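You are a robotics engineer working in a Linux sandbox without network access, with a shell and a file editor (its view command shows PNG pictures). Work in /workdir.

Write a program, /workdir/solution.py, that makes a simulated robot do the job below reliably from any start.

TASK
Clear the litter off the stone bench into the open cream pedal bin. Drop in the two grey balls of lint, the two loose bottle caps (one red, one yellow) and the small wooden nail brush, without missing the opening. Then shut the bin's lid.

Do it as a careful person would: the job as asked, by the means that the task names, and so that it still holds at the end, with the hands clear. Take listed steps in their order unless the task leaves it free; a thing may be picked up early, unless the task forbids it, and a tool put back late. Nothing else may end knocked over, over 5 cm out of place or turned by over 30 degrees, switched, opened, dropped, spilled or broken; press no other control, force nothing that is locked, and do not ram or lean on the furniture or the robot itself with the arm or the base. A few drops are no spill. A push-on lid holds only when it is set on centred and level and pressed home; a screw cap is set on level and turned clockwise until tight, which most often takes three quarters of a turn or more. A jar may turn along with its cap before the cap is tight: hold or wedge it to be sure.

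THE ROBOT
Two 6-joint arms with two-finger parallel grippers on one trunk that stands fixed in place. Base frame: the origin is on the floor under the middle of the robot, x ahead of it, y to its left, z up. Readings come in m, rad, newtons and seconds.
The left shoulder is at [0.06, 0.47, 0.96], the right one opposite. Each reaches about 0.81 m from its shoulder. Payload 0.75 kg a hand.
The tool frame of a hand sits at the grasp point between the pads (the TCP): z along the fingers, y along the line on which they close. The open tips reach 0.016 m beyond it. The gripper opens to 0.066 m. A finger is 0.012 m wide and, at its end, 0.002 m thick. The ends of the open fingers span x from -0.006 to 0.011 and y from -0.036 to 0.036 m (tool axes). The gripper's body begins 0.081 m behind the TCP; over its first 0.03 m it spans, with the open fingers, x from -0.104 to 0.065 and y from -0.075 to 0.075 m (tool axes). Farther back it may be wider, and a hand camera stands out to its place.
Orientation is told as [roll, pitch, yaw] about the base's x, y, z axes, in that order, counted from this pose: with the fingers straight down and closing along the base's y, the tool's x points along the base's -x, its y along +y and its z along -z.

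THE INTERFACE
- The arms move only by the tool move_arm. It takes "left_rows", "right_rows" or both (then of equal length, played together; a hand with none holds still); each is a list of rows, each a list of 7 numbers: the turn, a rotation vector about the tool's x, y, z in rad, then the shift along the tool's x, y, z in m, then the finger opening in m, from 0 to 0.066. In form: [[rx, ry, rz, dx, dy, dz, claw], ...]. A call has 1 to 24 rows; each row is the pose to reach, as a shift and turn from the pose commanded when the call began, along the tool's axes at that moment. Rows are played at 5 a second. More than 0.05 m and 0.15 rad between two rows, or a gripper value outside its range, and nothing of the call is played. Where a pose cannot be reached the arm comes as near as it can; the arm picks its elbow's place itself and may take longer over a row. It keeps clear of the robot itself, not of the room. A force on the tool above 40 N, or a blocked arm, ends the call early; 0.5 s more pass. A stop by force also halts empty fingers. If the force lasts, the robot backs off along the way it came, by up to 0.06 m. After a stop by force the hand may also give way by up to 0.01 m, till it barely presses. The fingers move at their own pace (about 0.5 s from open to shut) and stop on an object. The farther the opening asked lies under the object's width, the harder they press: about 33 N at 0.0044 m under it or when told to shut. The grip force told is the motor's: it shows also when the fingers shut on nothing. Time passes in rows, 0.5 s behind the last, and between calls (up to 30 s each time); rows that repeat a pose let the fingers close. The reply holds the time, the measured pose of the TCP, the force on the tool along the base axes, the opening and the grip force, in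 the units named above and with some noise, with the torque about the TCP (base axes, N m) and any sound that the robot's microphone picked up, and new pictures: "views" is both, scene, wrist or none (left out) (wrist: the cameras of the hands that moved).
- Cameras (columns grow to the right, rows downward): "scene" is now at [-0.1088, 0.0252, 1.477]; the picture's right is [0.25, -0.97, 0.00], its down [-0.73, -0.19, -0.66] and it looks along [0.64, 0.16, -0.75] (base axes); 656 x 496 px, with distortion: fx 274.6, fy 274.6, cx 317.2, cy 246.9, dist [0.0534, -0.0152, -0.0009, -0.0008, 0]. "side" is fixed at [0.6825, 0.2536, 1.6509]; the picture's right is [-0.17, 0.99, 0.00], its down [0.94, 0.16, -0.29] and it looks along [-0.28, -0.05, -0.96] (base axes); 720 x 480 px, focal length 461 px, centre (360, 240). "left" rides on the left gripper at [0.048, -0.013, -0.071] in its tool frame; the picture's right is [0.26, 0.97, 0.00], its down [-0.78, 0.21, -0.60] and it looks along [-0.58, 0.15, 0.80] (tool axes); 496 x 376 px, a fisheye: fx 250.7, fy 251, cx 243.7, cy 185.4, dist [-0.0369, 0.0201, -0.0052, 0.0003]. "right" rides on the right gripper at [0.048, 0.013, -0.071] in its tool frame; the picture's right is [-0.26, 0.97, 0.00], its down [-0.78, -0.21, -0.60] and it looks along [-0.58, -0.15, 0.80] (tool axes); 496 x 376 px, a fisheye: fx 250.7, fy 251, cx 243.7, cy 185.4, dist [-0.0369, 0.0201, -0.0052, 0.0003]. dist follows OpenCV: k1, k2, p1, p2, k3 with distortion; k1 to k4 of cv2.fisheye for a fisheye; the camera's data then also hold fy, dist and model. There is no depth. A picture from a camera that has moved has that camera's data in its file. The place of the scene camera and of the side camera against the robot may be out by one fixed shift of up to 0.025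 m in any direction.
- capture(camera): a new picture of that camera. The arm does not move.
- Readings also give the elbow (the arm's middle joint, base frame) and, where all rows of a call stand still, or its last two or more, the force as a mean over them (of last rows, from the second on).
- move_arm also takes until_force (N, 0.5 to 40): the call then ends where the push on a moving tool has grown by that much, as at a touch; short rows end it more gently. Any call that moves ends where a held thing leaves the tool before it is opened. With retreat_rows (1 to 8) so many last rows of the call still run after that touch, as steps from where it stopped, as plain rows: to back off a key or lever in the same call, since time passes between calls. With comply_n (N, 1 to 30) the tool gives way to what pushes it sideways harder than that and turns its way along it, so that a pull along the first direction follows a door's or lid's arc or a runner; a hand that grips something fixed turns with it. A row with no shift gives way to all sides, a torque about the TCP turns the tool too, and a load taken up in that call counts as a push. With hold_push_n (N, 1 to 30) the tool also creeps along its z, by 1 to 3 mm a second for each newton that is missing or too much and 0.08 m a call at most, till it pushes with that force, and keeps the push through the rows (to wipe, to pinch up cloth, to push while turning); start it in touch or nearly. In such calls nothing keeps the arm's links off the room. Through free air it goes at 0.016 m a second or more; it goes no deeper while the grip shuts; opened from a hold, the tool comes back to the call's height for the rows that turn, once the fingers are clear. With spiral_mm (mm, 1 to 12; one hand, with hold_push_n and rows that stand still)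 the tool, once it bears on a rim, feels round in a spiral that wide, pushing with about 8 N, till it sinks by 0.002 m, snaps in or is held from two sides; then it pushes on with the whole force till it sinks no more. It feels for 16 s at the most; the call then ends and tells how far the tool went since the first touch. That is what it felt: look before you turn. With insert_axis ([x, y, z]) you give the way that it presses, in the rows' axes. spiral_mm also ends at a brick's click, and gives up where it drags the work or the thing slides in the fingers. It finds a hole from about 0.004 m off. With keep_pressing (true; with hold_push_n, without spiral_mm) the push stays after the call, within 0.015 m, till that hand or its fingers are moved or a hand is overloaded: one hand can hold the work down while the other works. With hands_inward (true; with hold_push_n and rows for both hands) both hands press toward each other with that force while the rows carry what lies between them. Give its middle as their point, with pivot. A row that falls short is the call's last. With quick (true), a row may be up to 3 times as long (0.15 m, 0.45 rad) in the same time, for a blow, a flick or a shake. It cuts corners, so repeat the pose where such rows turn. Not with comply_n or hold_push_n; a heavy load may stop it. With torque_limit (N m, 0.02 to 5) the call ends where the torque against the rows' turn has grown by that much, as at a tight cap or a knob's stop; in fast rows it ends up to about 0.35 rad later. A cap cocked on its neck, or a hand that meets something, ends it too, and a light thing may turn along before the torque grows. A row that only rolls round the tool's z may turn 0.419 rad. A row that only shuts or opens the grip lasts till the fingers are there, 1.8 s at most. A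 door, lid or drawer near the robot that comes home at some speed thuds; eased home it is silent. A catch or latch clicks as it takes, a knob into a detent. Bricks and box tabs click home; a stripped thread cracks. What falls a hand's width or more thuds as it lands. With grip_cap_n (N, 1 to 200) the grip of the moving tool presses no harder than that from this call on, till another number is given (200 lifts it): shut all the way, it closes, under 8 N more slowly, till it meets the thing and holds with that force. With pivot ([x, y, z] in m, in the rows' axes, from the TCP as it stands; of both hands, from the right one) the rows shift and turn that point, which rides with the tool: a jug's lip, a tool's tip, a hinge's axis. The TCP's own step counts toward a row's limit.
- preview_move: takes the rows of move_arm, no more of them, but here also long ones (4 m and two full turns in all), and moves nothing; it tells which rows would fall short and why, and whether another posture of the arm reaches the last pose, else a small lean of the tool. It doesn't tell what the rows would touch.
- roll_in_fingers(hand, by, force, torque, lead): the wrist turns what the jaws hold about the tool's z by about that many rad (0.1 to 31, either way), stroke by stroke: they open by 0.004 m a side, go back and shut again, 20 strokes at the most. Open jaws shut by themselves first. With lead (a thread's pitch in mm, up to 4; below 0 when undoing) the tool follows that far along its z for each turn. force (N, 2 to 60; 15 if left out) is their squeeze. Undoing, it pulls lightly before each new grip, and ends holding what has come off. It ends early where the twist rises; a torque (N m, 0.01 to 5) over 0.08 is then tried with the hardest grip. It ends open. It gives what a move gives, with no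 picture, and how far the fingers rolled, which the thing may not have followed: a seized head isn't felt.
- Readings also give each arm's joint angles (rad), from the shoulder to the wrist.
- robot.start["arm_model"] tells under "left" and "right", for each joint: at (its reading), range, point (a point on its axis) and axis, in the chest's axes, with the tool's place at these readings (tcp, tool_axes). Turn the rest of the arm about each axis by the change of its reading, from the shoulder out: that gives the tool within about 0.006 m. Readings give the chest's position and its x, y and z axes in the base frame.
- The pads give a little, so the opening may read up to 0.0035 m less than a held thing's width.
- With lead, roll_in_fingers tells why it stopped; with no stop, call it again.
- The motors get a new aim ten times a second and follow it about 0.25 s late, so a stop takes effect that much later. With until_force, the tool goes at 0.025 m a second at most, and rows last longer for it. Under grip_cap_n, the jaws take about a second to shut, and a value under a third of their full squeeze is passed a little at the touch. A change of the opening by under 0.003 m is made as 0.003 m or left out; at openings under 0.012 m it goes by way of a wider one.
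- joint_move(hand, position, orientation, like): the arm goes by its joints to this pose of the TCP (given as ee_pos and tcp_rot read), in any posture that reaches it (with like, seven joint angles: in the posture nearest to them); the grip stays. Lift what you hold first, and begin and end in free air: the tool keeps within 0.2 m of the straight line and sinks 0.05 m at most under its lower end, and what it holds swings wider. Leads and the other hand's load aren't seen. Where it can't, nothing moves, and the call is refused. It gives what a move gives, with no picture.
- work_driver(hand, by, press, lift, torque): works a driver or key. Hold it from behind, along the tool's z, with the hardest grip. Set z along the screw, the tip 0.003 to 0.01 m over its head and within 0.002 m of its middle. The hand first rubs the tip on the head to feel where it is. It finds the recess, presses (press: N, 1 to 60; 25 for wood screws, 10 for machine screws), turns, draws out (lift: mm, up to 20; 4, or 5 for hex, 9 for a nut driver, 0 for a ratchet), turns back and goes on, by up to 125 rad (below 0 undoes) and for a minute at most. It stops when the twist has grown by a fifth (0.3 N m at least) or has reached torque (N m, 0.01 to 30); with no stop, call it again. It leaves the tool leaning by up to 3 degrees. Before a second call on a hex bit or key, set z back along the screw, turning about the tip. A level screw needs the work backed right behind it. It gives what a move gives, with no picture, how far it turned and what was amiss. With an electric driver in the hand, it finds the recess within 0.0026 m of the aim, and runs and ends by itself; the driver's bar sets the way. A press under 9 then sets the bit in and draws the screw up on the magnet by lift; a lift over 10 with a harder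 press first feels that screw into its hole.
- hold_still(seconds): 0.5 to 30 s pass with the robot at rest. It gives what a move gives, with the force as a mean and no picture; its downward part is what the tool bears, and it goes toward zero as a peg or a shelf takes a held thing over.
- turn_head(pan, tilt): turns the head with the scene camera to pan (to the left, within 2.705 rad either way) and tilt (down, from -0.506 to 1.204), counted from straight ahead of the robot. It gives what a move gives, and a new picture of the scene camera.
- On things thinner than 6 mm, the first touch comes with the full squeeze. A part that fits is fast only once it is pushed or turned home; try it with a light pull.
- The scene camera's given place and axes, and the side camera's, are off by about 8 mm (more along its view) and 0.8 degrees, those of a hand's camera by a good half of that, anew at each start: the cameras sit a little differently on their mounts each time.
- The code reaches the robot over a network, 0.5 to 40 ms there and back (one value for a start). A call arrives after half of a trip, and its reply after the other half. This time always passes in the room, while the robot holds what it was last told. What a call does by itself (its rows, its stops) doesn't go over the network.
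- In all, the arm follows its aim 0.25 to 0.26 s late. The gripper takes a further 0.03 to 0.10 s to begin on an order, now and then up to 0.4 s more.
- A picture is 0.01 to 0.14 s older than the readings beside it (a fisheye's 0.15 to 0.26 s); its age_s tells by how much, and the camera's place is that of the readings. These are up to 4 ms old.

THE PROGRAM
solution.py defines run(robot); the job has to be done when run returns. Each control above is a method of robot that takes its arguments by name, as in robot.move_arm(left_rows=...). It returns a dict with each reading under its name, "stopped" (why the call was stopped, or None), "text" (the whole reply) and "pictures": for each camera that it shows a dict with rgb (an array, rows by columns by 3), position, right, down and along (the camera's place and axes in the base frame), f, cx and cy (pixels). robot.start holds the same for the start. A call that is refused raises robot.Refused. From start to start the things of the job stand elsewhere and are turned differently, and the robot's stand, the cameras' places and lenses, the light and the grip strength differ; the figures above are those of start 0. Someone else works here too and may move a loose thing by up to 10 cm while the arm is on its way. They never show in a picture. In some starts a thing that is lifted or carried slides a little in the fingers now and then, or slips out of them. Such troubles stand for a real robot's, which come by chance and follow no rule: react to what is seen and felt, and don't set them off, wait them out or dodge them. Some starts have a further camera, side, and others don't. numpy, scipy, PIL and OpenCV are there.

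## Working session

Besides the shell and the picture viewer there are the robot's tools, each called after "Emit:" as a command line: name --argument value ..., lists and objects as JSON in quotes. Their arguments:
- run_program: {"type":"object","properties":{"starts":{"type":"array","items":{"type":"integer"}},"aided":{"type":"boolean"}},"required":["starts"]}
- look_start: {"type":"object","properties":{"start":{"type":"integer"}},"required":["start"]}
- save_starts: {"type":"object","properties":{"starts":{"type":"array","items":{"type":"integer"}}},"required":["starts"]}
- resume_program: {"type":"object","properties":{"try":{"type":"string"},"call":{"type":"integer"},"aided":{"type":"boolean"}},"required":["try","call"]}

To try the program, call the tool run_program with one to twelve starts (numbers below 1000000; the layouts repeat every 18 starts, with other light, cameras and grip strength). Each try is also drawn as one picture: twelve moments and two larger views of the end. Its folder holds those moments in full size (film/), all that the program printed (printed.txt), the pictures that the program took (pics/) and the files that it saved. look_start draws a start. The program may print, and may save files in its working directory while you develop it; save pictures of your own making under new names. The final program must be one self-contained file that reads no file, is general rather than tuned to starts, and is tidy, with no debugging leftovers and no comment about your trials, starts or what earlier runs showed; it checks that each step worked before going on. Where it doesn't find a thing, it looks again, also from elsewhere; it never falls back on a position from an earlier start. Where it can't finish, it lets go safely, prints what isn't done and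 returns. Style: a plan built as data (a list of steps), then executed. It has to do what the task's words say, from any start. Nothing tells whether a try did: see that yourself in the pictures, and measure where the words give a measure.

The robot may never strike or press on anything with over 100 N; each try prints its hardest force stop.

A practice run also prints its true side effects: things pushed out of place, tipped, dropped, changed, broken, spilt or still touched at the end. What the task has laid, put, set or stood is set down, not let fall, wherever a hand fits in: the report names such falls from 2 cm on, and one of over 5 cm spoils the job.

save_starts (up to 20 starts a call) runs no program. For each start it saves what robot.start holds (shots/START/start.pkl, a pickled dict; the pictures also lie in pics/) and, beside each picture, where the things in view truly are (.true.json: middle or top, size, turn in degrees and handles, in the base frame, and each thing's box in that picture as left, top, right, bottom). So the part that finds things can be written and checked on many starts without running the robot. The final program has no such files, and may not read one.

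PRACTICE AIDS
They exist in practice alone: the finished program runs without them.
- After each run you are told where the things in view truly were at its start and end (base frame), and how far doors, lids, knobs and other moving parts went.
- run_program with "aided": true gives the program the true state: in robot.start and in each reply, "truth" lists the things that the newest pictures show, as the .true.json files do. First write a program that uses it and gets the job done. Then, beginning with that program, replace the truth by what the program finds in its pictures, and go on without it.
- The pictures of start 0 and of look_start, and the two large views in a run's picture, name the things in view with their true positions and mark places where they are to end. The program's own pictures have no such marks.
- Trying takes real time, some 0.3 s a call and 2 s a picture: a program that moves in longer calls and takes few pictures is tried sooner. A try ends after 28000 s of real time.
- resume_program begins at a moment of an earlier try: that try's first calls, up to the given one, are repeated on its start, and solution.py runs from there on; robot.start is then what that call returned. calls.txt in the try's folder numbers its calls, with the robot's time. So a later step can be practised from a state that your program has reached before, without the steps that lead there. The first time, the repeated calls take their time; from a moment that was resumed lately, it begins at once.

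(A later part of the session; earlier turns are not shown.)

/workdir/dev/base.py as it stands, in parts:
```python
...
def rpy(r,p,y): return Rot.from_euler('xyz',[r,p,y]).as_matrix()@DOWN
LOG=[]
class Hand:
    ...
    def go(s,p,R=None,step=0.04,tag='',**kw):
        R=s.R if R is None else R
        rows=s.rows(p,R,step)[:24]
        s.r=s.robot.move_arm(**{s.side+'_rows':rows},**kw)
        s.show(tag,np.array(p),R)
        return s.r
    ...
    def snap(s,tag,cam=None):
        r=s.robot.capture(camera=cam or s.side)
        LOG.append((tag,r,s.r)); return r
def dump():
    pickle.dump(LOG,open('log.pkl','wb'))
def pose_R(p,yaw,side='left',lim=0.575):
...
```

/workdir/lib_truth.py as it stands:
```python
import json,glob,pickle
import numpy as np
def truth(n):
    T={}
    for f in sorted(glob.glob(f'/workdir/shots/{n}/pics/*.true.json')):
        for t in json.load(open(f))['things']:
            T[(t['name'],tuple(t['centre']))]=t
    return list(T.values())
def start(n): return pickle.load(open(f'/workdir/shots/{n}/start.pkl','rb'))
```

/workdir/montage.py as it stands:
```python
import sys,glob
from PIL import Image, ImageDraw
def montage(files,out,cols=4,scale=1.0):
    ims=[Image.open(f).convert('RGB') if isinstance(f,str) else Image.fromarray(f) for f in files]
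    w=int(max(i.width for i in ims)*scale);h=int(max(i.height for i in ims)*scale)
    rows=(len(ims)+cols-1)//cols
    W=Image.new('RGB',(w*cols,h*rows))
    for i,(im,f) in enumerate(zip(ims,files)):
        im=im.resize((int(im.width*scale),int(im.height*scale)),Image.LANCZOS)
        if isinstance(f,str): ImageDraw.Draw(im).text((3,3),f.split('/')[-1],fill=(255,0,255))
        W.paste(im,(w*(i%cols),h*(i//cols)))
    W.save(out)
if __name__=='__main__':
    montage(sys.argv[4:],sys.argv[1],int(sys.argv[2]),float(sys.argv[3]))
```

View /tmp/m.png

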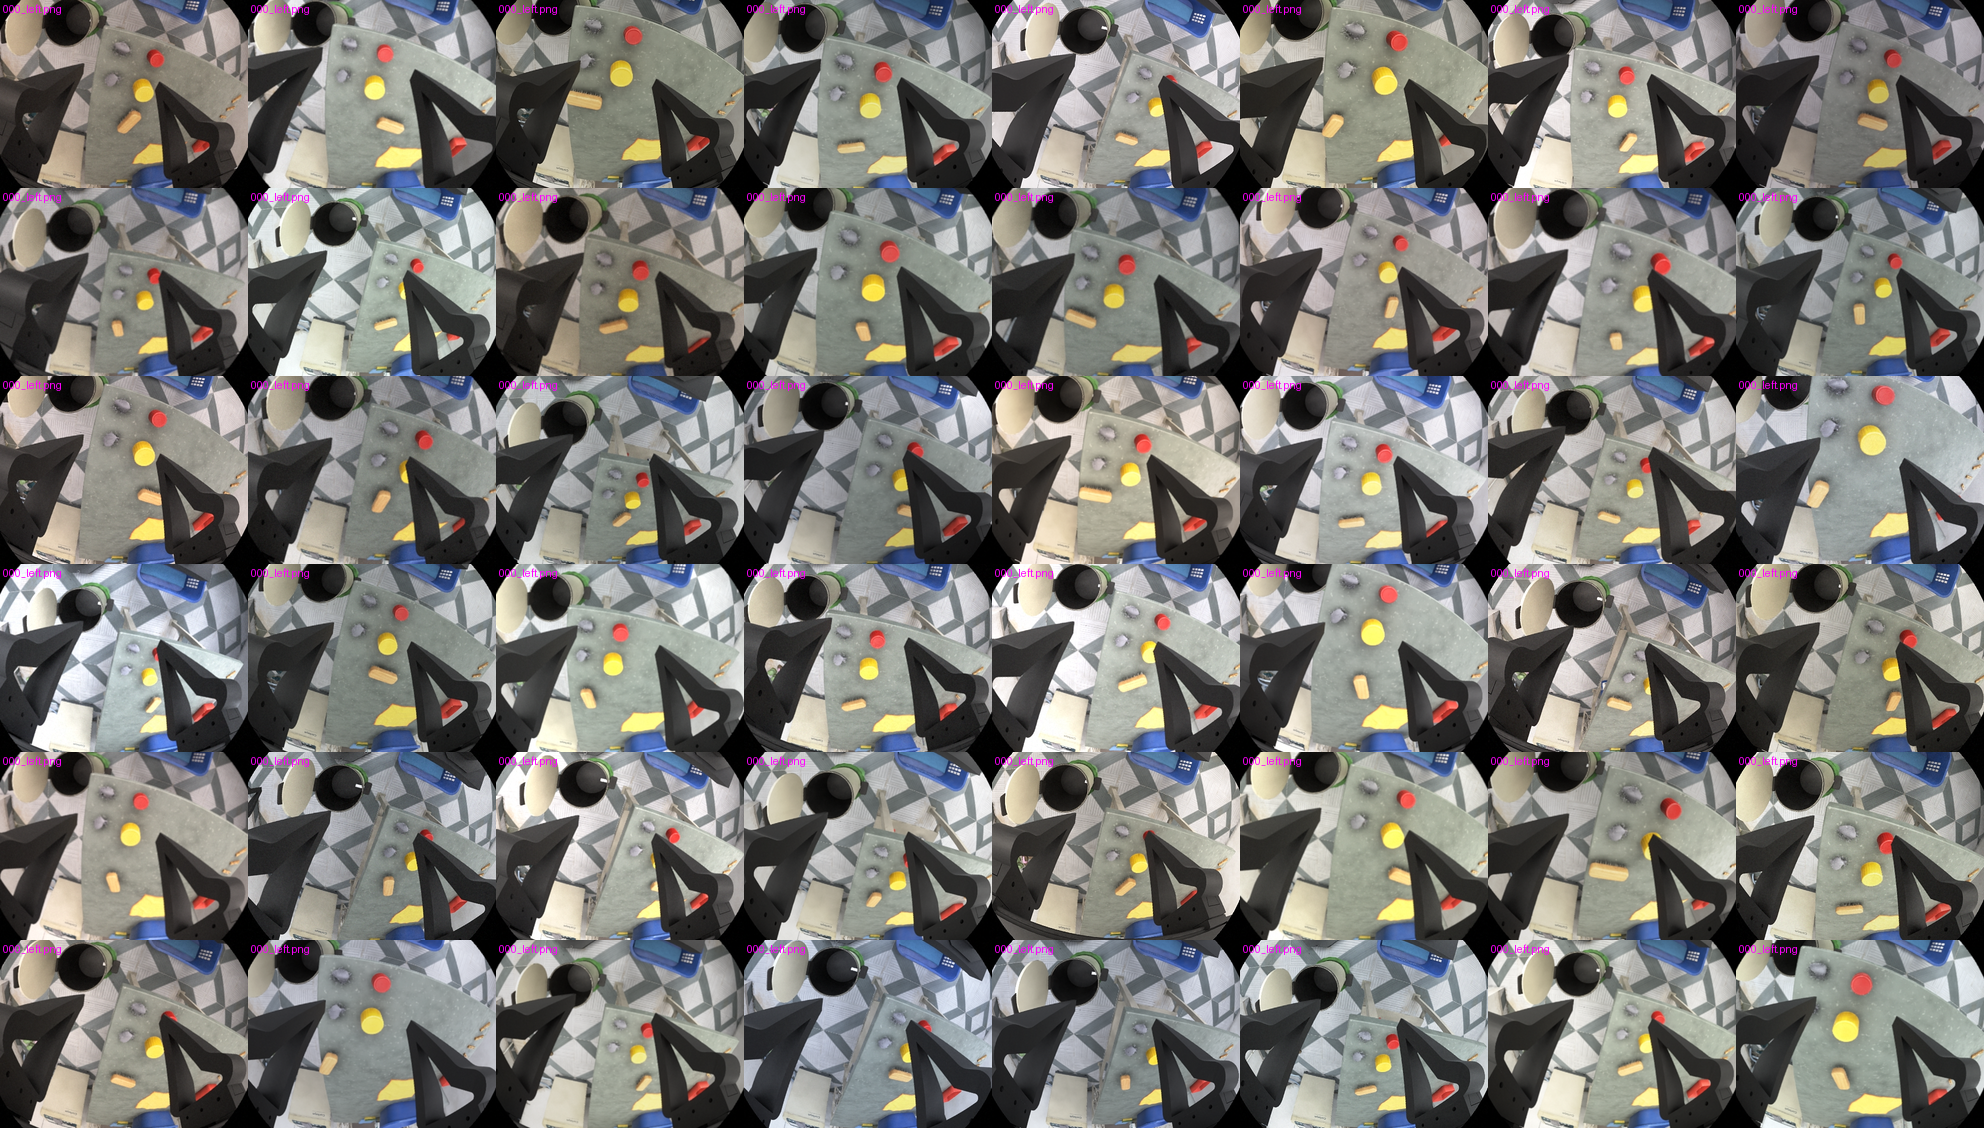

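```bash
cd /workdir; cat dev/base.py > solution.py; cat >> solution.py <<'E'
def run(robot):
    L=Hand(robot,'left');Rh=Hand(robot,'right')
    things=robot.start['truth']
    LOG.append(('start',robot.start,robot.start))
    Hand.show=lambda *a,**k:None
    try:
        Rh.go([0.3,-0.35,1.05],rpy(0,0,0),tag='park')
        L.r=Rh.r
        b=np.array([t for t in things if t['name']=='pedal bin'][0]['centre'])
        items=[t for t in things if t['name'] in('ball of lint','lid','nail brush')]
        for p in ([0.34,0.40,1.06],[0.42,0.46,1.04],[0.50,0.42,1.02]):
            L.go(p,rpy(0,0,0));L.go(p,rpy(0,0,0));L.snap('survey')
        for p,pit in (([b[0]-0.08,b[1]+0.08,1.0],0.3),([b[0]-0.04,b[1]+0.02,0.9],0.3),([b[0]-0.02,b[1]+0.02,0.75],0.2)):
            L.go(p,rpy(0,pit,0));L.go(p,rpy(0,pit,0));L.snap('bin')
        L.go([b[0],b[1]+0.02,1.0],rpy(0,0,0))
        for i,t in enumerate(items):
            c=np.array(t['centre']); yaw=0.0
            if t['name']=='nail brush': yaw=(np.radians(t['yaw'])+np.pi/2)%np.pi-np.pi/2
            g=np.array([c[0],c[1],0.87])
            R=pose_R(g,yaw)
            for h in (0.13,0.085,0.045):
                p=g-R[:,2]*h
                L.go(p,R,tag='hover');L.go(p,R,tag='hover');L.snap(f'item{i}')
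            L.go(g-R[:,2]*0.15,R)
    finally:
        dump()
E
```

```text
(no output)
```

Emit:
run_program --starts '[5,11,14,22,34,47]' --aided true

```text
start 5: the program ran to its end; ended at 48 s after 70 calls; force stops 0; side effects: none; picture: runs/006_start5/film.png
truly, at the start (base frame, m): ball of lint middle [0.448, 0.421, 0.858]; pedal bin middle [0.45, 0.18, 0.372], turned 180.0 degrees; ball of lint middle [0.53, 0.417, 0.859]; lid middle [0.45, 0.5, 0.864], turned -90.0 degrees; lid middle [0.54, 0.5, 0.868], turned -90.0 degrees; nail brush middle [0.668, 0.57, 0.867], turned 15.0 degrees; pedal bin lid middle [0.45, 0.032, 0.674], turned to 94.0 degrees (shut 0.0, open 94.0)
truly, at the end (base frame, m): ball of lint middle [0.448, 0.421, 0.858]; pedal bin middle [0.45, 0.18, 0.372], turned 180.0 degrees; ball of lint middle [0.53, 0.417, 0.859]; lid middle [0.45, 0.5, 0.864], turned -90.0 degrees; lid middle [0.54, 0.5, 0.868], turned -90.0 degrees; nail brush middle [0.635, 0.476, 0.867], turned 18.0 degrees; pedal bin lid middle [0.45, 0.032, 0.674], turned to 94.0 degrees (shut 0.0, open 94.0); yellow duster middle [0.944, 0.756, 0.852], its own corners [[0.815, 0.883, 0.851], [0.814, 0.645, 0.854], [1.057, 0.642, 0.851], [1.058, 0.877, 0.852]], 100% lying open
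truly, parts that move: pedal bin lid turns from 0 (shut) to 94 (open) degrees: 94 at the start, 94 to 94 on the way, 94 at the end

start 11: the program ran to its end; ended at 51 s after 70 calls; force stops 0; side effects: none; picture: runs/006_start11/film.png
truly, at the start (base frame, m): ball of lint middle [0.398, 0.371, 0.858]; pedal bin middle [0.4, 0.13, 0.372], turned 180.0 degrees; ball of lint middle [0.48, 0.367, 0.859]; lid middle [0.4, 0.45, 0.864], turned -90.0 degrees; lid middle [0.49, 0.45, 0.868], turned -90.0 degrees; nail brush middle [0.613, 0.536, 0.867], turned 76.0 degrees; pedal bin lid middle [0.4, -0.018, 0.674], turned to 94.0 degrees (shut 0.0, open 94.0)
truly, at the end (base frame, m): ball of lint middle [0.398, 0.371, 0.858]; pedal bin middle [0.4, 0.13, 0.372], turned 180.0 degrees; ball of lint middle [0.48, 0.367, 0.859]; lid middle [0.4, 0.45, 0.864], turned -90.0 degrees; lid middle [0.49, 0.45, 0.868], turned -90.0 degrees; nail brush middle [0.613, 0.536, 0.867], turned 76.0 degrees; pedal bin lid middle [0.4, -0.018, 0.674], turned to 94.0 degrees (shut 0.0, open 94.0); yellow duster middle [0.894, 0.706, 0.852], its own corners [[0.765, 0.833, 0.851], [0.764, 0.595, 0.854], [1.007, 0.592, 0.851], [1.008, 0.827, 0.852]], 100% lying open; clothes peg middle [0.56, 0.95, 0.855], turned -95.0 degrees; clothes peg middle [0.62, 0.96, 0.855], turned -118.0 degrees
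truly, parts that move: pedal bin lid turns from 0 (shut) to 94 (open) degrees: 94 at the start, 94 to 94 on the way, 94 at the end

start 14: the program ran to its end; ended at 50 s after 70 calls; force stops 0; side effects: none; picture: runs/006_start14/film.png
truly, at the start (base frame, m): ball of lint middle [0.448, 0.421, 0.858]; pedal bin middle [0.45, 0.18, 0.372], turned 180.0 degrees; ball of lint middle [0.53, 0.417, 0.859]; lid middle [0.45, 0.5, 0.864], turned -90.0 degrees; lid middle [0.54, 0.5, 0.868], turned -90.0 degrees; nail brush middle [0.721, 0.467, 0.867], turned -106.0 degrees; pedal bin lid middle [0.45, 0.032, 0.674], turned to 94.0 degrees (shut 0.0, open 94.0)
truly, at the end (base frame, m): ball of lint middle [0.448, 0.421, 0.858]; pedal bin middle [0.45, 0.18, 0.372], turned 180.0 degrees; ball of lint middle [0.53, 0.417, 0.859]; lid middle [0.45, 0.5, 0.864], turned -90.0 degrees; lid middle [0.54, 0.5, 0.868], turned -90.0 degrees; nail brush middle [0.721, 0.467, 0.867], turned -106.0 degrees; pedal bin lid middle [0.45, 0.032, 0.674], turned to 94.0 degrees (shut 0.0, open 94.0); yellow duster middle [0.944, 0.756, 0.852], its own corners [[0.815, 0.883, 0.851], [0.814, 0.645, 0.854], [1.057, 0.642, 0.851], [1.058, 0.877, 0.852]], 100% lying open
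truly, parts that move: pedal bin lid turns from 0 (shut) to 94 (open) degrees: 94 at the start, 94 to 94 on the way, 94 at the end

start 22: the program ran to its end; ended at 49 s after 70 calls; force stops 0; side effects: none; picture: runs/006_start22/film.png
truly, at the start (base frame, m): ball of lint middle [0.448, 0.421, 0.858]; pedal bin middle [0.45, 0.18, 0.372], turned 180.0 degrees; ball of lint middle [0.53, 0.417, 0.859]; lid middle [0.45, 0.5, 0.864], turned -90.0 degrees; lid middle [0.54, 0.5, 0.868], turned -90.0 degrees; nail brush middle [0.657, 0.432, 0.867], turned -104.0 degrees; pedal bin lid middle [0.45, 0.032, 0.674], turned to 94.0 degrees (shut 0.0, open 94.0)
truly, at the end (base frame, m): ball of lint middle [0.448, 0.421, 0.858]; pedal bin middle [0.45, 0.18, 0.372], turned 180.0 degrees; ball of lint middle [0.53, 0.417, 0.859]; lid middle [0.45, 0.5, 0.864], turned -90.0 degrees; lid middle [0.54, 0.5, 0.868], turned -90.0 degrees; nail brush middle [0.657, 0.432, 0.867], turned -104.0 degrees; pedal bin lid middle [0.45, 0.032, 0.674], turned to 94.0 degrees (shut 0.0, open 94.0)
truly, parts that move: pedal bin lid turns from 0 (shut) to 94 (open) degrees: 94 at the start, 94 to 94 on the way, 94 at the end

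start 34: the program ran to its end; ended at 47 s after 70 calls; force stops 0; side effects: none; picture: runs/006_start34/film.png
truly, at the start (base frame, m): ball of lint middle [0.448, 0.421, 0.858]; pedal bin middle [0.45, 0.18, 0.372], turned -180.0 degrees; ball of lint middle [0.53, 0.417, 0.859]; lid middle [0.45, 0.5, 0.864], turned -90.0 degrees; lid middle [0.54, 0.5, 0.868], turned -90.0 degrees; nail brush middle [0.695, 0.578, 0.867], turned -6.0 degrees; pedal bin lid middle [0.45, 0.032, 0.674], turned to 94.0 degrees (shut 0.0, open 94.0)
truly, at the end (base frame, m): ball of lint middle [0.448, 0.421, 0.858]; pedal bin middle [0.45, 0.18, 0.372], turned -180.0 degrees; ball of lint middle [0.53, 0.417, 0.859]; lid middle [0.45, 0.5, 0.864], turned -90.0 degrees; lid middle [0.54, 0.5, 0.868], turned -90.0 degrees; nail brush middle [0.681, 0.64, 0.867], turned -11.0 degrees; pedal bin lid middle [0.45, 0.032, 0.674], turned to 94.0 degrees (shut 0.0, open 94.0); yellow duster middle [0.944, 0.757, 0.852], its own corners [[0.815, 0.883, 0.851], [0.814, 0.645, 0.854], [1.057, 0.642, 0.851], [1.058, 0.877, 0.852]], 100% lying open; clothes peg middle [0.61, 1.0, 0.855], turned -95.0 degrees
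truly, parts that move: pedal bin lid turns from 0 (shut) to 94 (open) degrees: 94 at the start, 94 to 94 on the way, 94 at the end

start 47: the program ran to its end; ended at 50 s after 70 calls; force stops 0; side effects: none; picture: runs/006_start47/film.png
truly, at the start (base frame, m): ball of lint middle [0.398, 0.371, 0.858]; pedal bin middle [0.4, 0.13, 0.372], turned 180.0 degrees; ball of lint middle [0.48, 0.367, 0.859]; lid middle [0.4, 0.45, 0.864], turned -90.0 degrees; lid middle [0.49, 0.45, 0.868], turned -90.0 degrees; nail brush middle [0.613, 0.536, 0.867], turned 76.0 degrees; pedal bin lid middle [0.4, -0.018, 0.674], turned to 94.0 degrees (shut 0.0, open 94.0)
truly, at the end (base frame, m): ball of lint middle [0.398, 0.371, 0.858]; pedal bin middle [0.4, 0.13, 0.372], turned 180.0 degrees; ball of lint middle [0.48, 0.367, 0.859]; lid middle [0.4, 0.45, 0.864], turned -90.0 degrees; lid middle [0.49, 0.45, 0.868], turned -90.0 degrees; nail brush middle [0.613, 0.536, 0.867], turned 76.0 degrees; pedal bin lid middle [0.4, -0.018, 0.674], turned to 94.0 degrees (shut 0.0, open 94.0); yellow duster middle [0.894, 0.706, 0.852], its own corners [[0.765, 0.833, 0.851], [0.764, 0.595, 0.854], [1.007, 0.592, 0.851], [1.008, 0.827, 0.852]], 100% lying open; clothes peg middle [0.56, 0.95, 0.855], turned -95.0 degrees; clothes peg middle [0.62, 0.96, 0.855], turned -118.0 degrees
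truly, parts that move: pedal bin lid turns from 0 (shut) to 94 (open) degrees: 94 at the start, 94 to 94 on the way, 94 at the end
```

```bash
cd /workdir; cat > dev/v1.py <<'E'
import cv2
import numpy as np
from scipy import ndimage, optimize
from scipy.spatial.transform import Rotation

def turn(vector): return Rotation.from_rotvec(vector).as_matrix()
def unit(v):
    v=np.asarray(v,float); return v/np.linalg.norm(v,axis=-1,keepdims=True)
DOWN=np.diag([-1.,1.,-1.])
def tool_axes(rpy): return Rotation.from_euler('xyz',rpy).as_matrix()@DOWN

class View:
    def __init__(self,picture,tcp=None):
        self.rgb=np.asarray(picture['rgb'])
        self.K=np.array([[picture['f'],0,picture['cx']],[0,picture.get('fy',picture['f']),picture['cy']],[0,0,1.]])
        self.dist=np.asarray(picture.get('dist',np.zeros(5)),float)
        self.fisheye=picture.get('model')=='fisheye'
        axes=np.column_stack([picture['right'],picture['down'],picture['along']])
        self.read_axes=Rotation.from_matrix(axes).as_matrix()
        self.read_place=np.asarray(picture['position'],float)
        self.tcp=self.read_place if tcp is None else np.asarray(tcp,float)
        self.correct(np.zeros(3),np.zeros(3))
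    def posed(self,twist,shift):
        R=turn(twist)
        return R@self.read_axes, self.tcp+shift+R@(self.read_place-self.tcp)
    def correct(self,twist,shift):
        self.twist,self.shift=np.array(twist),np.array(shift)
        self.axes,self.place=self.posed(twist,shift)
    def pixels(self,points):
        x,y,z=np.moveaxis((np.asarray(points)-self.place)@self.axes,-1,0)
        k=self.dist
        if self.fisheye:
            r=np.maximum(np.hypot(x,y),1e-9); a=np.arctan2(r,z); a2=a*a
            s=np.where(a<1.4,a*(1+a2*(k[0]+a2*(k[1]+a2*(k[2]+a2*k[3])))),9.)/r
            u,v=x*s,y*s
        else:
            z=np.maximum(z,1e-6)
            x,y=x/z,y/z; r2=x*x+y*y
            s=np.where(r2<3,1+r2*(k[0]+r2*(k[1]+r2*k[4])),9.)
            u=x*s+2*k[2]*x*y+k[3]*(r2+2*x*x); v=y*s+k[2]*(r2+2*y*y)+2*k[3]*x*y
        return np.stack([self.K[0,0]*u+self.K[0,2],self.K[1,1]*v+self.K[1,2]],-1)
    def bearings(self,pixels):
        pts=np.asarray(pixels,float).reshape(-1,1,2)
        f=cv2.fisheye.undistortPoints if self.fisheye else cv2.undistortPoints
        xy=f(pts,self.K,self.dist).reshape(-1,2)
        return unit(np.column_stack([xy,np.ones(len(xy))]))
    def on_level(self,pixels,z):
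        rays=self.bearings(pixels)@self.axes.T
        return self.place+rays*((z-self.place[2])/rays[:,2])[:,None]
    def sample(self,image,points):
        uv=np.clip(self.pixels(points),-10,5000).astype(np.float32)
        return cv2.remap(image,uv[...,0],uv[...,1],cv2.INTER_LINEAR)

def grid(centre,half,z,cell=0.001):
    n=int(round(half/cell)); s=np.arange(-n,n+1)*cell
    x,y=np.meshgrid(centre[0]+s,centre[1]+s)
    return np.dstack([x,y,np.full_like(x,z)])
E
cat > dev/t1.py <<'E'
import sys,pickle,glob; sys.path.insert(0,'/workdir'); sys.path.insert(0,'/workdir/dev')
from v1 import *
from montage import montage
ims=[]
for f in sorted(glob.glob('runs/006_*/log.pkl')):
    L=pickle.load(open(f,'rb'))
    sel=[L[2]]+[x for x in L if x[0]=='item0'][0::2]+[x for x in L if x[0]=='item4'][0::2]
    for tag,r,st in sel:
        v=View(r['pictures']['left'],st['left_ee_pos'])
        c=v.tcp+tool_axes(st['left_tcp_rot'])[:,2]*(v.tcp[2]-0.85)
        ims.append(v.sample(v.rgb,grid(c+[0.04,0,0],0.16,0.85)))
montage(ims,'/tmp/m.png',5,0.95)
E
python3 dev/t1.py
```

```text
(no output)
```

View /tmp/m.png

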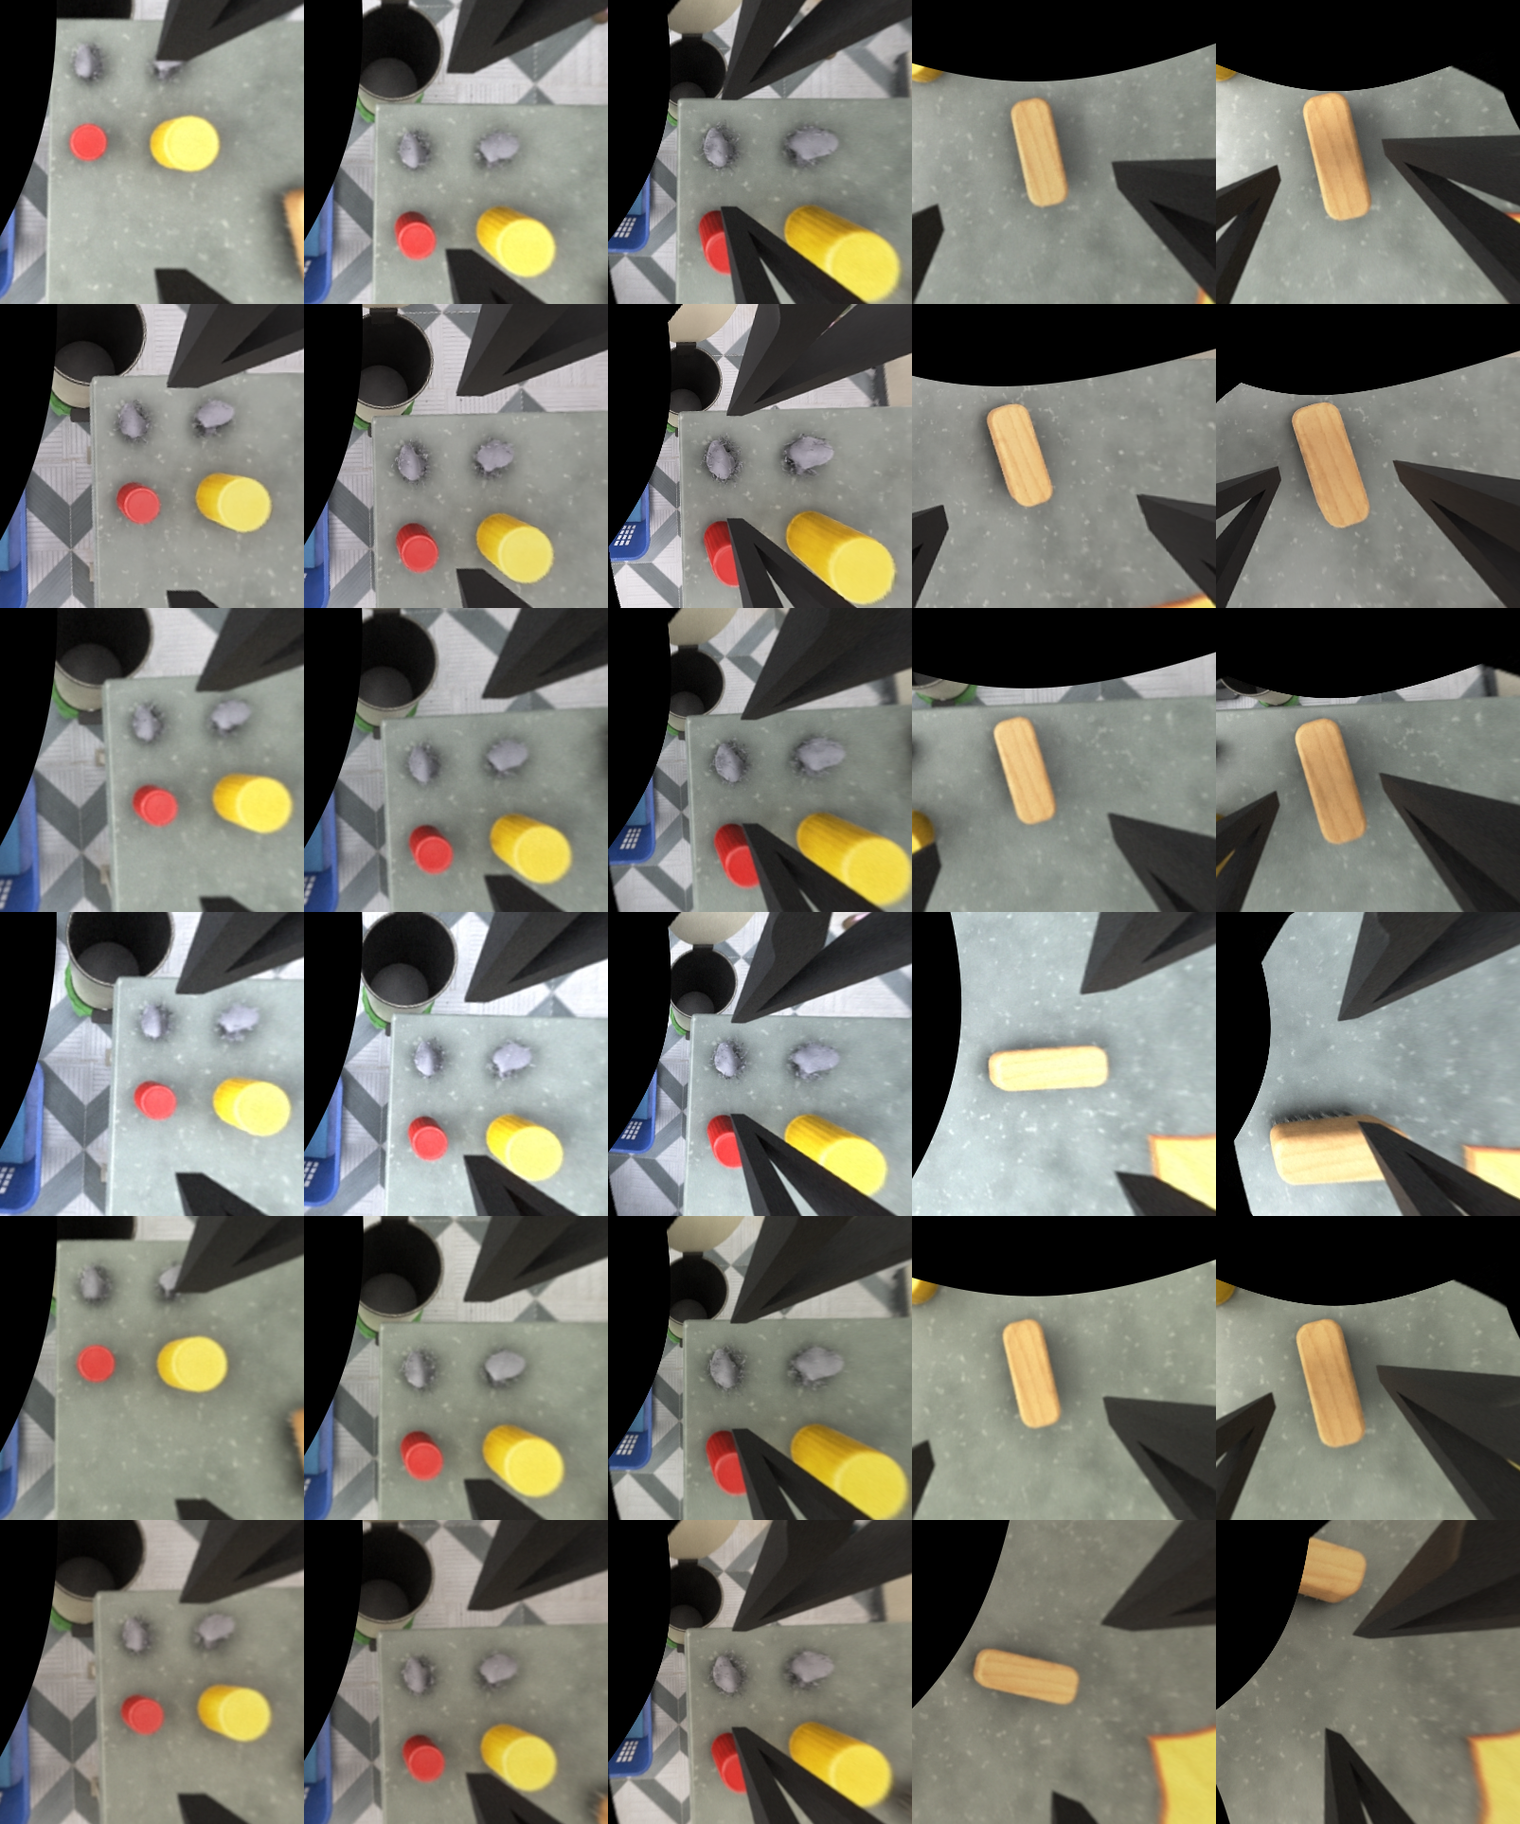

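```bash
cd /workdir; cat > dev/t2.py <<'E'
import sys,pickle,glob; sys.path.insert(0,'/workdir'); sys.path.insert(0,'/workdir/dev')
from v1 import *
from montage import montage
ims=[]
for f in sorted(glob.glob('runs/006_*/log.pkl')):
    L=pickle.load(open(f,'rb'))
    vs=[(View(r['pictures']['left'],st['left_ee_pos']),st) for tag,r,st in L[:4]]
    mx=np.max([v.rgb for v,_ in vs],0)
    v,st=vs[-1]; Rt=tool_axes(st['left_tcp_rot'])
    big=cv2.resize(mx[80:220,110:370],None,fx=2.5,fy=2.5,interpolation=cv2.INTER_CUBIC)
    for x in (-0.006,0.006):
        for y in (-0.033,0.033):
            u=v.pixels(v.tcp+Rt@[x,y,0.016])
            cv2.circle(big,tuple(int(a) for a in (u-[110,80]+0.5)*2.5),3,(255,0,0) if x>0 else (0,0,255),-1)
    ims.append(big)
montage(ims,'/tmp/m.png',3,1)
E
python3 dev/t2.py
```

```text
(no output)
```

View /tmp/m.png

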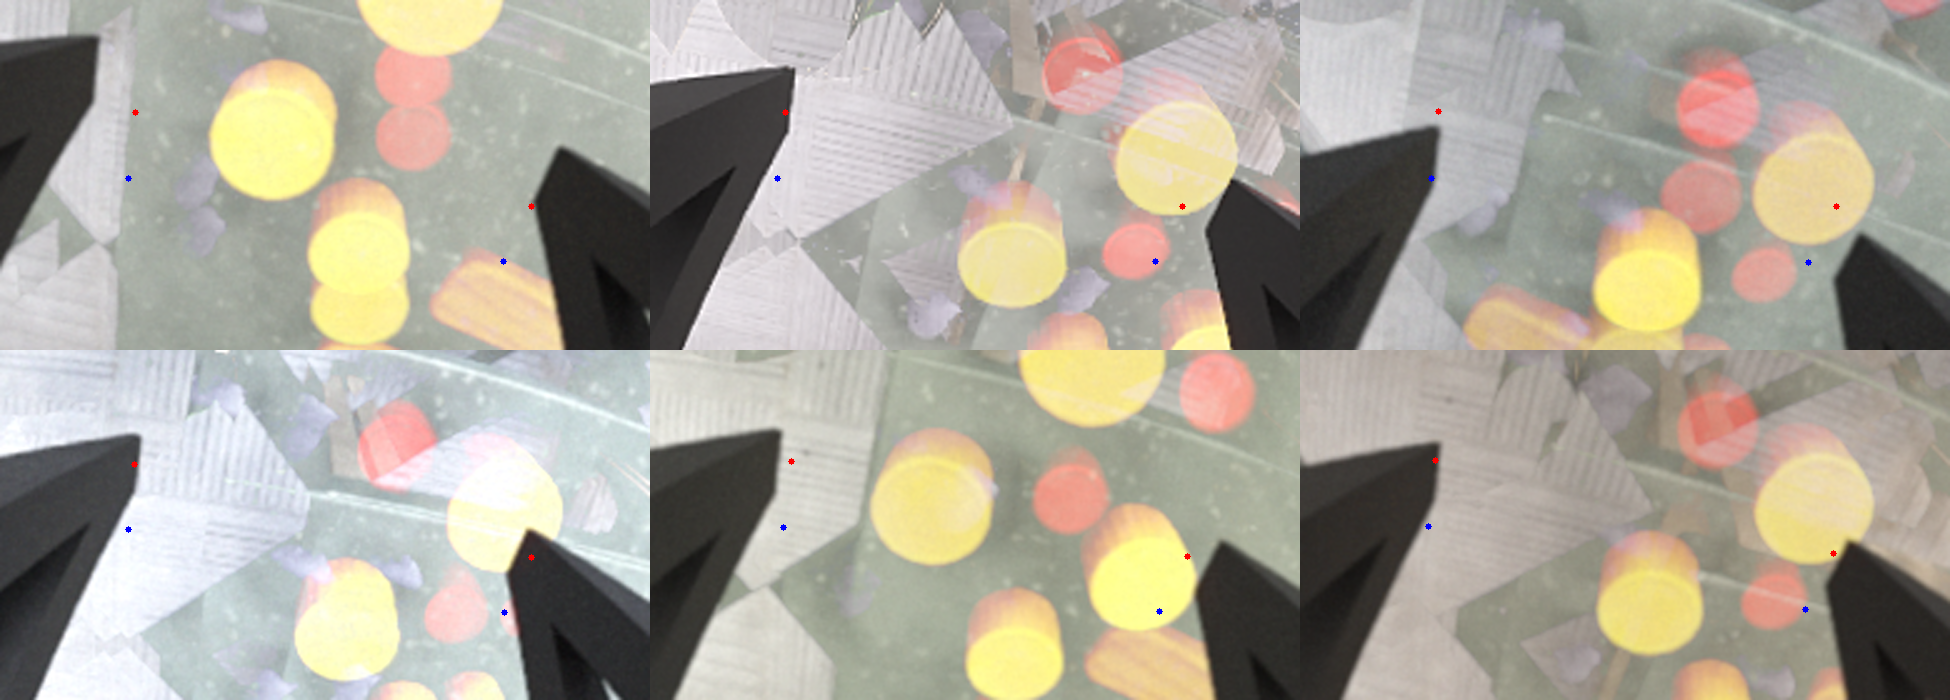

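```bash
cd /workdir; cat > dev/t3.py <<'E'
import sys,pickle,glob; sys.path.insert(0,'/workdir'); sys.path.insert(0,'/workdir/dev')
from v1 import *
from lib_truth import *
def tips(rgb):
    g=cv2.GaussianBlur(rgb.max(2).astype(np.float32),(0,0),0.7)
    lo,hi=np.percentile(g[120:330,60:440],[15,75])
    m=(g<lo+0.35*(hi-lo)).astype(np.uint8)
    m=cv2.morphologyEx(m,cv2.MORPH_OPEN,np.ones((2,2),np.uint8))
    out=[]
    for (x0,x1,y0,y1),d in (((110,215,85,180),(1,-0.6)),((275,380,120,230),(-0.4,-1))):
        n,lab,st,_=cv2.connectedComponentsWithStats(m[y0:y1,x0:x1],connectivity=4)
        k=1+np.argmax(st[1:,4]); ys,xs=np.nonzero(lab==k)
        i=np.argmax(xs*d[0]+ys*d[1]); out.append((xs[i]+x0,ys[i]+y0))
    return np.array(out,float)
def fit(v,Rt,t):
    b=v.bearings(t)@v.axes.T@Rt; c=Rt.T@(v.place-v.tcp)
    # P2-P1 = (0,w,0)
    s,res,*_=np.linalg.lstsq(np.c_[-b[0],b[1]],[0,0.066,0],rcond=None)
    P=c+b*s[:,None]
    return P.mean(0),np.sqrt(res[0])
R=[]
for n in range(58):
    s=start(n);v=View(s['pictures']['left'],s['left_ee_pos']);Rt=tool_axes(s['left_tcp_rot'])
    t=tips(v.rgb);M,res=fit(v,Rt,t)
    if res<0.002:R.append(np.r_[M*1000,res*1000,t.ravel()])
R=np.array(R);print(len(R));print(R.mean(0).round(2));print(np.median(R,0).round(2));print(R.std(0).round(2));print(R.min(0).round(1),R.max(0).round(1))
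E
python3 dev/t3.py; python3 - <<'E'
import pickle,sys
sys.path.insert(0,'/workdir')
from montage import montage
L=pickle.load(open('/workdir/runs/003_start13/log.pkl','rb'))
ims=[r['pictures']['left']['rgb'] for t,r,s in L if t in('down','gripped','over')]
ims=ims[0::3]+ims[1::3]+ims[2::3]
ims+=[r['pictures']['left']['rgb'] for t,r,s in L if t in('dropped',)][1::2]+[r['pictures']['left']['rgb'] for t,r,s in L if t in('dropped',)][-1:]+[r['pictures']['left']['rgb'] for t,r,s in L if t in('behind',)]
montage(ims,'/tmp/m.png',5,0.75)
E
```

```text
41
[  8.37  -0.42  13.95   0.34 163.   121.   326.39 159.93]
[ 7.510e+00 -2.600e-01  1.514e+01  3.000e-01  1.640e+02  1.210e+02
  3.270e+02  1.590e+02]
[3.7  2.27 4.72 0.24 6.63 7.28 7.46 6.38]
[  2.6  -6.2   6.1   0.  146.   96.  314.  140. ] [ 20.4   3.7  24.6   1.  175.  136.  343.  175. ]
```

View /tmp/m.png

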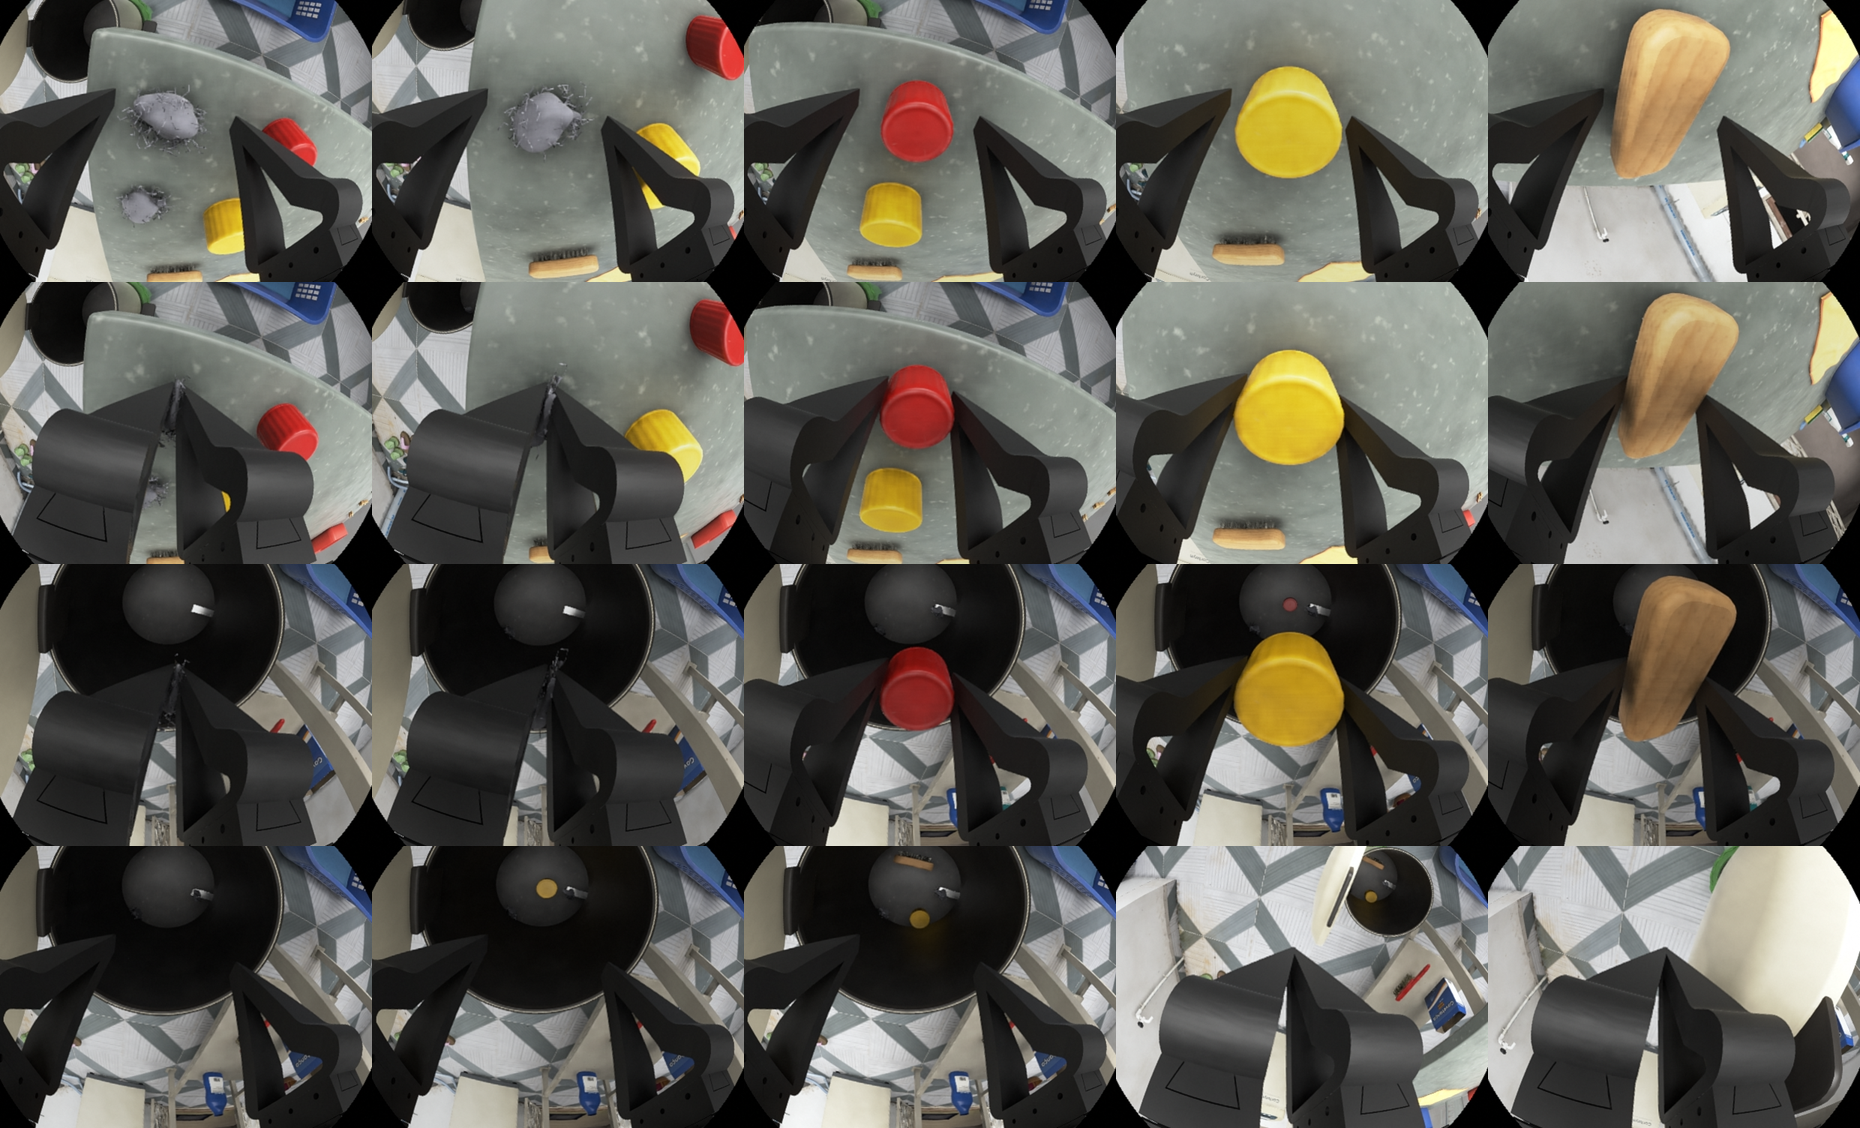

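```bash
cd /workdir; cat > dev/v2.py <<'E'
from v1 import *
TIP_CORNERS=np.array([[0.006,-0.033,0.016],[0.006,0.033,0.016]])

def largest(mask):
    n,labels,stats,_=cv2.connectedComponentsWithStats(mask.astype(np.uint8),connectivity=4)
    return labels==1+np.argmax(stats[1:,4]) if n>1 else np.zeros(mask.shape,bool)

def disc(r): return cv2.getStructuringElement(cv2.MORPH_ELLIPSE,(2*r+1,2*r+1))
def grow(m,r): return cv2.dilate(m.astype(np.uint8),disc(r))>0
def shrink(m,r): return cv2.erode(m.astype(np.uint8),disc(r),borderValue=0)>0

def corner(mask,outward,zoom):
    outline=max(cv2.findContours(mask.astype(np.uint8),cv2.RETR_EXTERNAL,cv2.CHAIN_APPROX_NONE)[0],key=len)[:,0].astype(float)
    k=np.argmax(outline@outward)
    normals,offsets=[],[]
    for way in (1,-1):
        edge=outline[(k+way*np.arange(3*zoom,13*zoom))%len(outline)]
        n=np.linalg.svd(edge-edge.mean(0))[2][1]
        normals.append(n);offsets.append(n@edge.mean(0))
    p=np.linalg.lstsq(np.array(normals),offsets,rcond=None)[0]
    return p if np.linalg.norm(p-outline[k])<4*zoom else outline[k]

def calibrate(views,axes):
    view=views[-1]
    lightest=np.max([v.rgb.max(2) for v in views],0).astype(np.float32)
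    expected=view.pixels(view.tcp+TIP_CORNERS@axes.T)
    zoom=4;tips=[];levels=[]
    for (u,v),outward in zip(np.round(expected).astype(int),([1,-0.6],[-0.4,-1])):
        u0,v0=u-55,v-55
        patch=cv2.resize(lightest[v0:v0+120,u0:u0+110],None,fx=zoom,fy=zoom,interpolation=cv2.INTER_CUBIC)
        patch=cv2.GaussianBlur(patch,(0,0),2)
        dark,light=np.percentile(patch,[3,60])
        levels.append((dark+light)/2)
        tips.append((corner(largest(patch<levels[-1]),outward,zoom)+0.5)/zoom-0.5+(u0,v0))
    rays=view.bearings(tips)@view.axes.T@axes
    span=TIP_CORNERS[1]-TIP_CORNERS[0]
    ranges,miss=np.linalg.lstsq(np.column_stack([-rays[0],rays[1]]),span,rcond=None)[:2]
    mount=(TIP_CORNERS-rays*ranges[:,None]).mean(0)
    shift=mount-axes.T@(view.place-view.tcp)
    blind=lightest<np.mean(levels)
    return shift,np.sqrt(miss[0]),blind,np.array(tips)

def chroma(rgb):
    l=np.log(cv2.GaussianBlur(rgb.astype(np.float32),(0,0),1.5)+8)
    return np.dstack([l[...,0]-l[...,2],l[...,1]-(l[...,0]+l[...,2])/2,l.mean(2)])
E
cat > dev/t4.py <<'E'
import sys,pickle,glob; sys.path.insert(0,'/workdir'); sys.path.insert(0,'/workdir/dev')
from v2 import *
from montage import montage
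ims=[]
for f in sorted(glob.glob('runs/006_*/log.pkl')):
    L=pickle.load(open(f,'rb'))
    vs=[View(r['pictures']['left'],st['left_ee_pos']) for tag,r,st in L]
    for sl in (slice(0,4),slice(8,12),slice(12,20)):
        sh,miss,blind,tips=calibrate(vs[sl],tool_axes(L[sl][-1][2]['left_tcp_rot']))
        print(f[5:17],(sh*1000).round(1),round(miss*1000,2),tips.round(1).ravel())
        if sl.start==0: b=blind
    for k in (2,7,21):
        c=chroma(vs[k].rgb); med=np.median(c[100:250,200:300].reshape(-1,3),0)
        im=np.clip(128+np.dstack([(c[...,0]-med[0])*600,(c[...,1]-med[1])*1500,(c[...,2]-med[2])*100]),0,255).astype(np.uint8); im[b]=0
        ims.append(im)
    print(med)
montage(ims,'/tmp/m.png',6,0.65)
E
python3 dev/t4.py
```

```text
006_start11/ [-14.8   4.5   8.6] 0.39 [149.1  93.7 333.4 137.4]
006_start11/ [-14.6   4.4   8.9] 0.02 [149.1  93.7 334.  138.6]
006_start11/ [-14.    4.9   7.9] 0.45 [149.1  93.8 333.3 137.2]
[0.04753661 0.04821229 5.101165  ]
006_start14/ [-10.4  -2.2   6.7] 0.04 [167.7 106.1 342.6 150.3]
006_start14/ [-9.6 -2.2  6.9] 0.32 [167.5 106.6 342.4 151.2]
006_start14/ [-9.6 -1.6  6.4] 0.06 [167.7 106.6 342.4 150.4]
[0.47179413 0.03389716 5.0366497 ]
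006_start22/ [-0.8 -2.   7.1] 1.01 [165.4 129.7 333.4 172.1]
006_start22/ [-1.1 -2.3  8.1] 1.54 [165.3 129.6 334.3 173.6]
006_start22/ [-1.2 -2.1  7. ] 1.36 [166.5 128.8 333.8 172. ]
[0.6117451  0.06663632 5.0001774 ]
006_start34/ [-3.1  0.7 -4.4] 0.58 [166.1 112.8 321.  151.3]
006_start34/ [-2.9  0.9 -4.5] 0.34 [165.7 113.  320.5 150.9]
006_start34/ [-3.1  0.7 -4.7] 0.01 [165.9 112.8 320.8 150.1]
[-0.07091737  0.03634143  5.156425  ]
006_start47/ [-8.3  0.2  7.7] 0.19 [162.1 111.  337.9 154.9]
006_start47/ [-8.1 -0.1  8.8] 0.77 [161.8 111.1 339.  156.8]
006_start47/ [-8.7  0.1  7.6] 0.05 [162.4 111.1 338.  154.5]
[0.6498687  0.09290671 5.0287366 ]
006_start5/l [-4.2 -0.8  2.3] 0.16 [165.3 116.6 330.2 155.8]
006_start5/l [-4.  -0.7  2.8] 0.18 [165.  116.6 330.2 156.6]
006_start5/l [-3.9 -0.9  1.3] 0.04 [165.8 116.1 329.  155.1]
[0.11859918 0.05340099 4.8440456 ]
```

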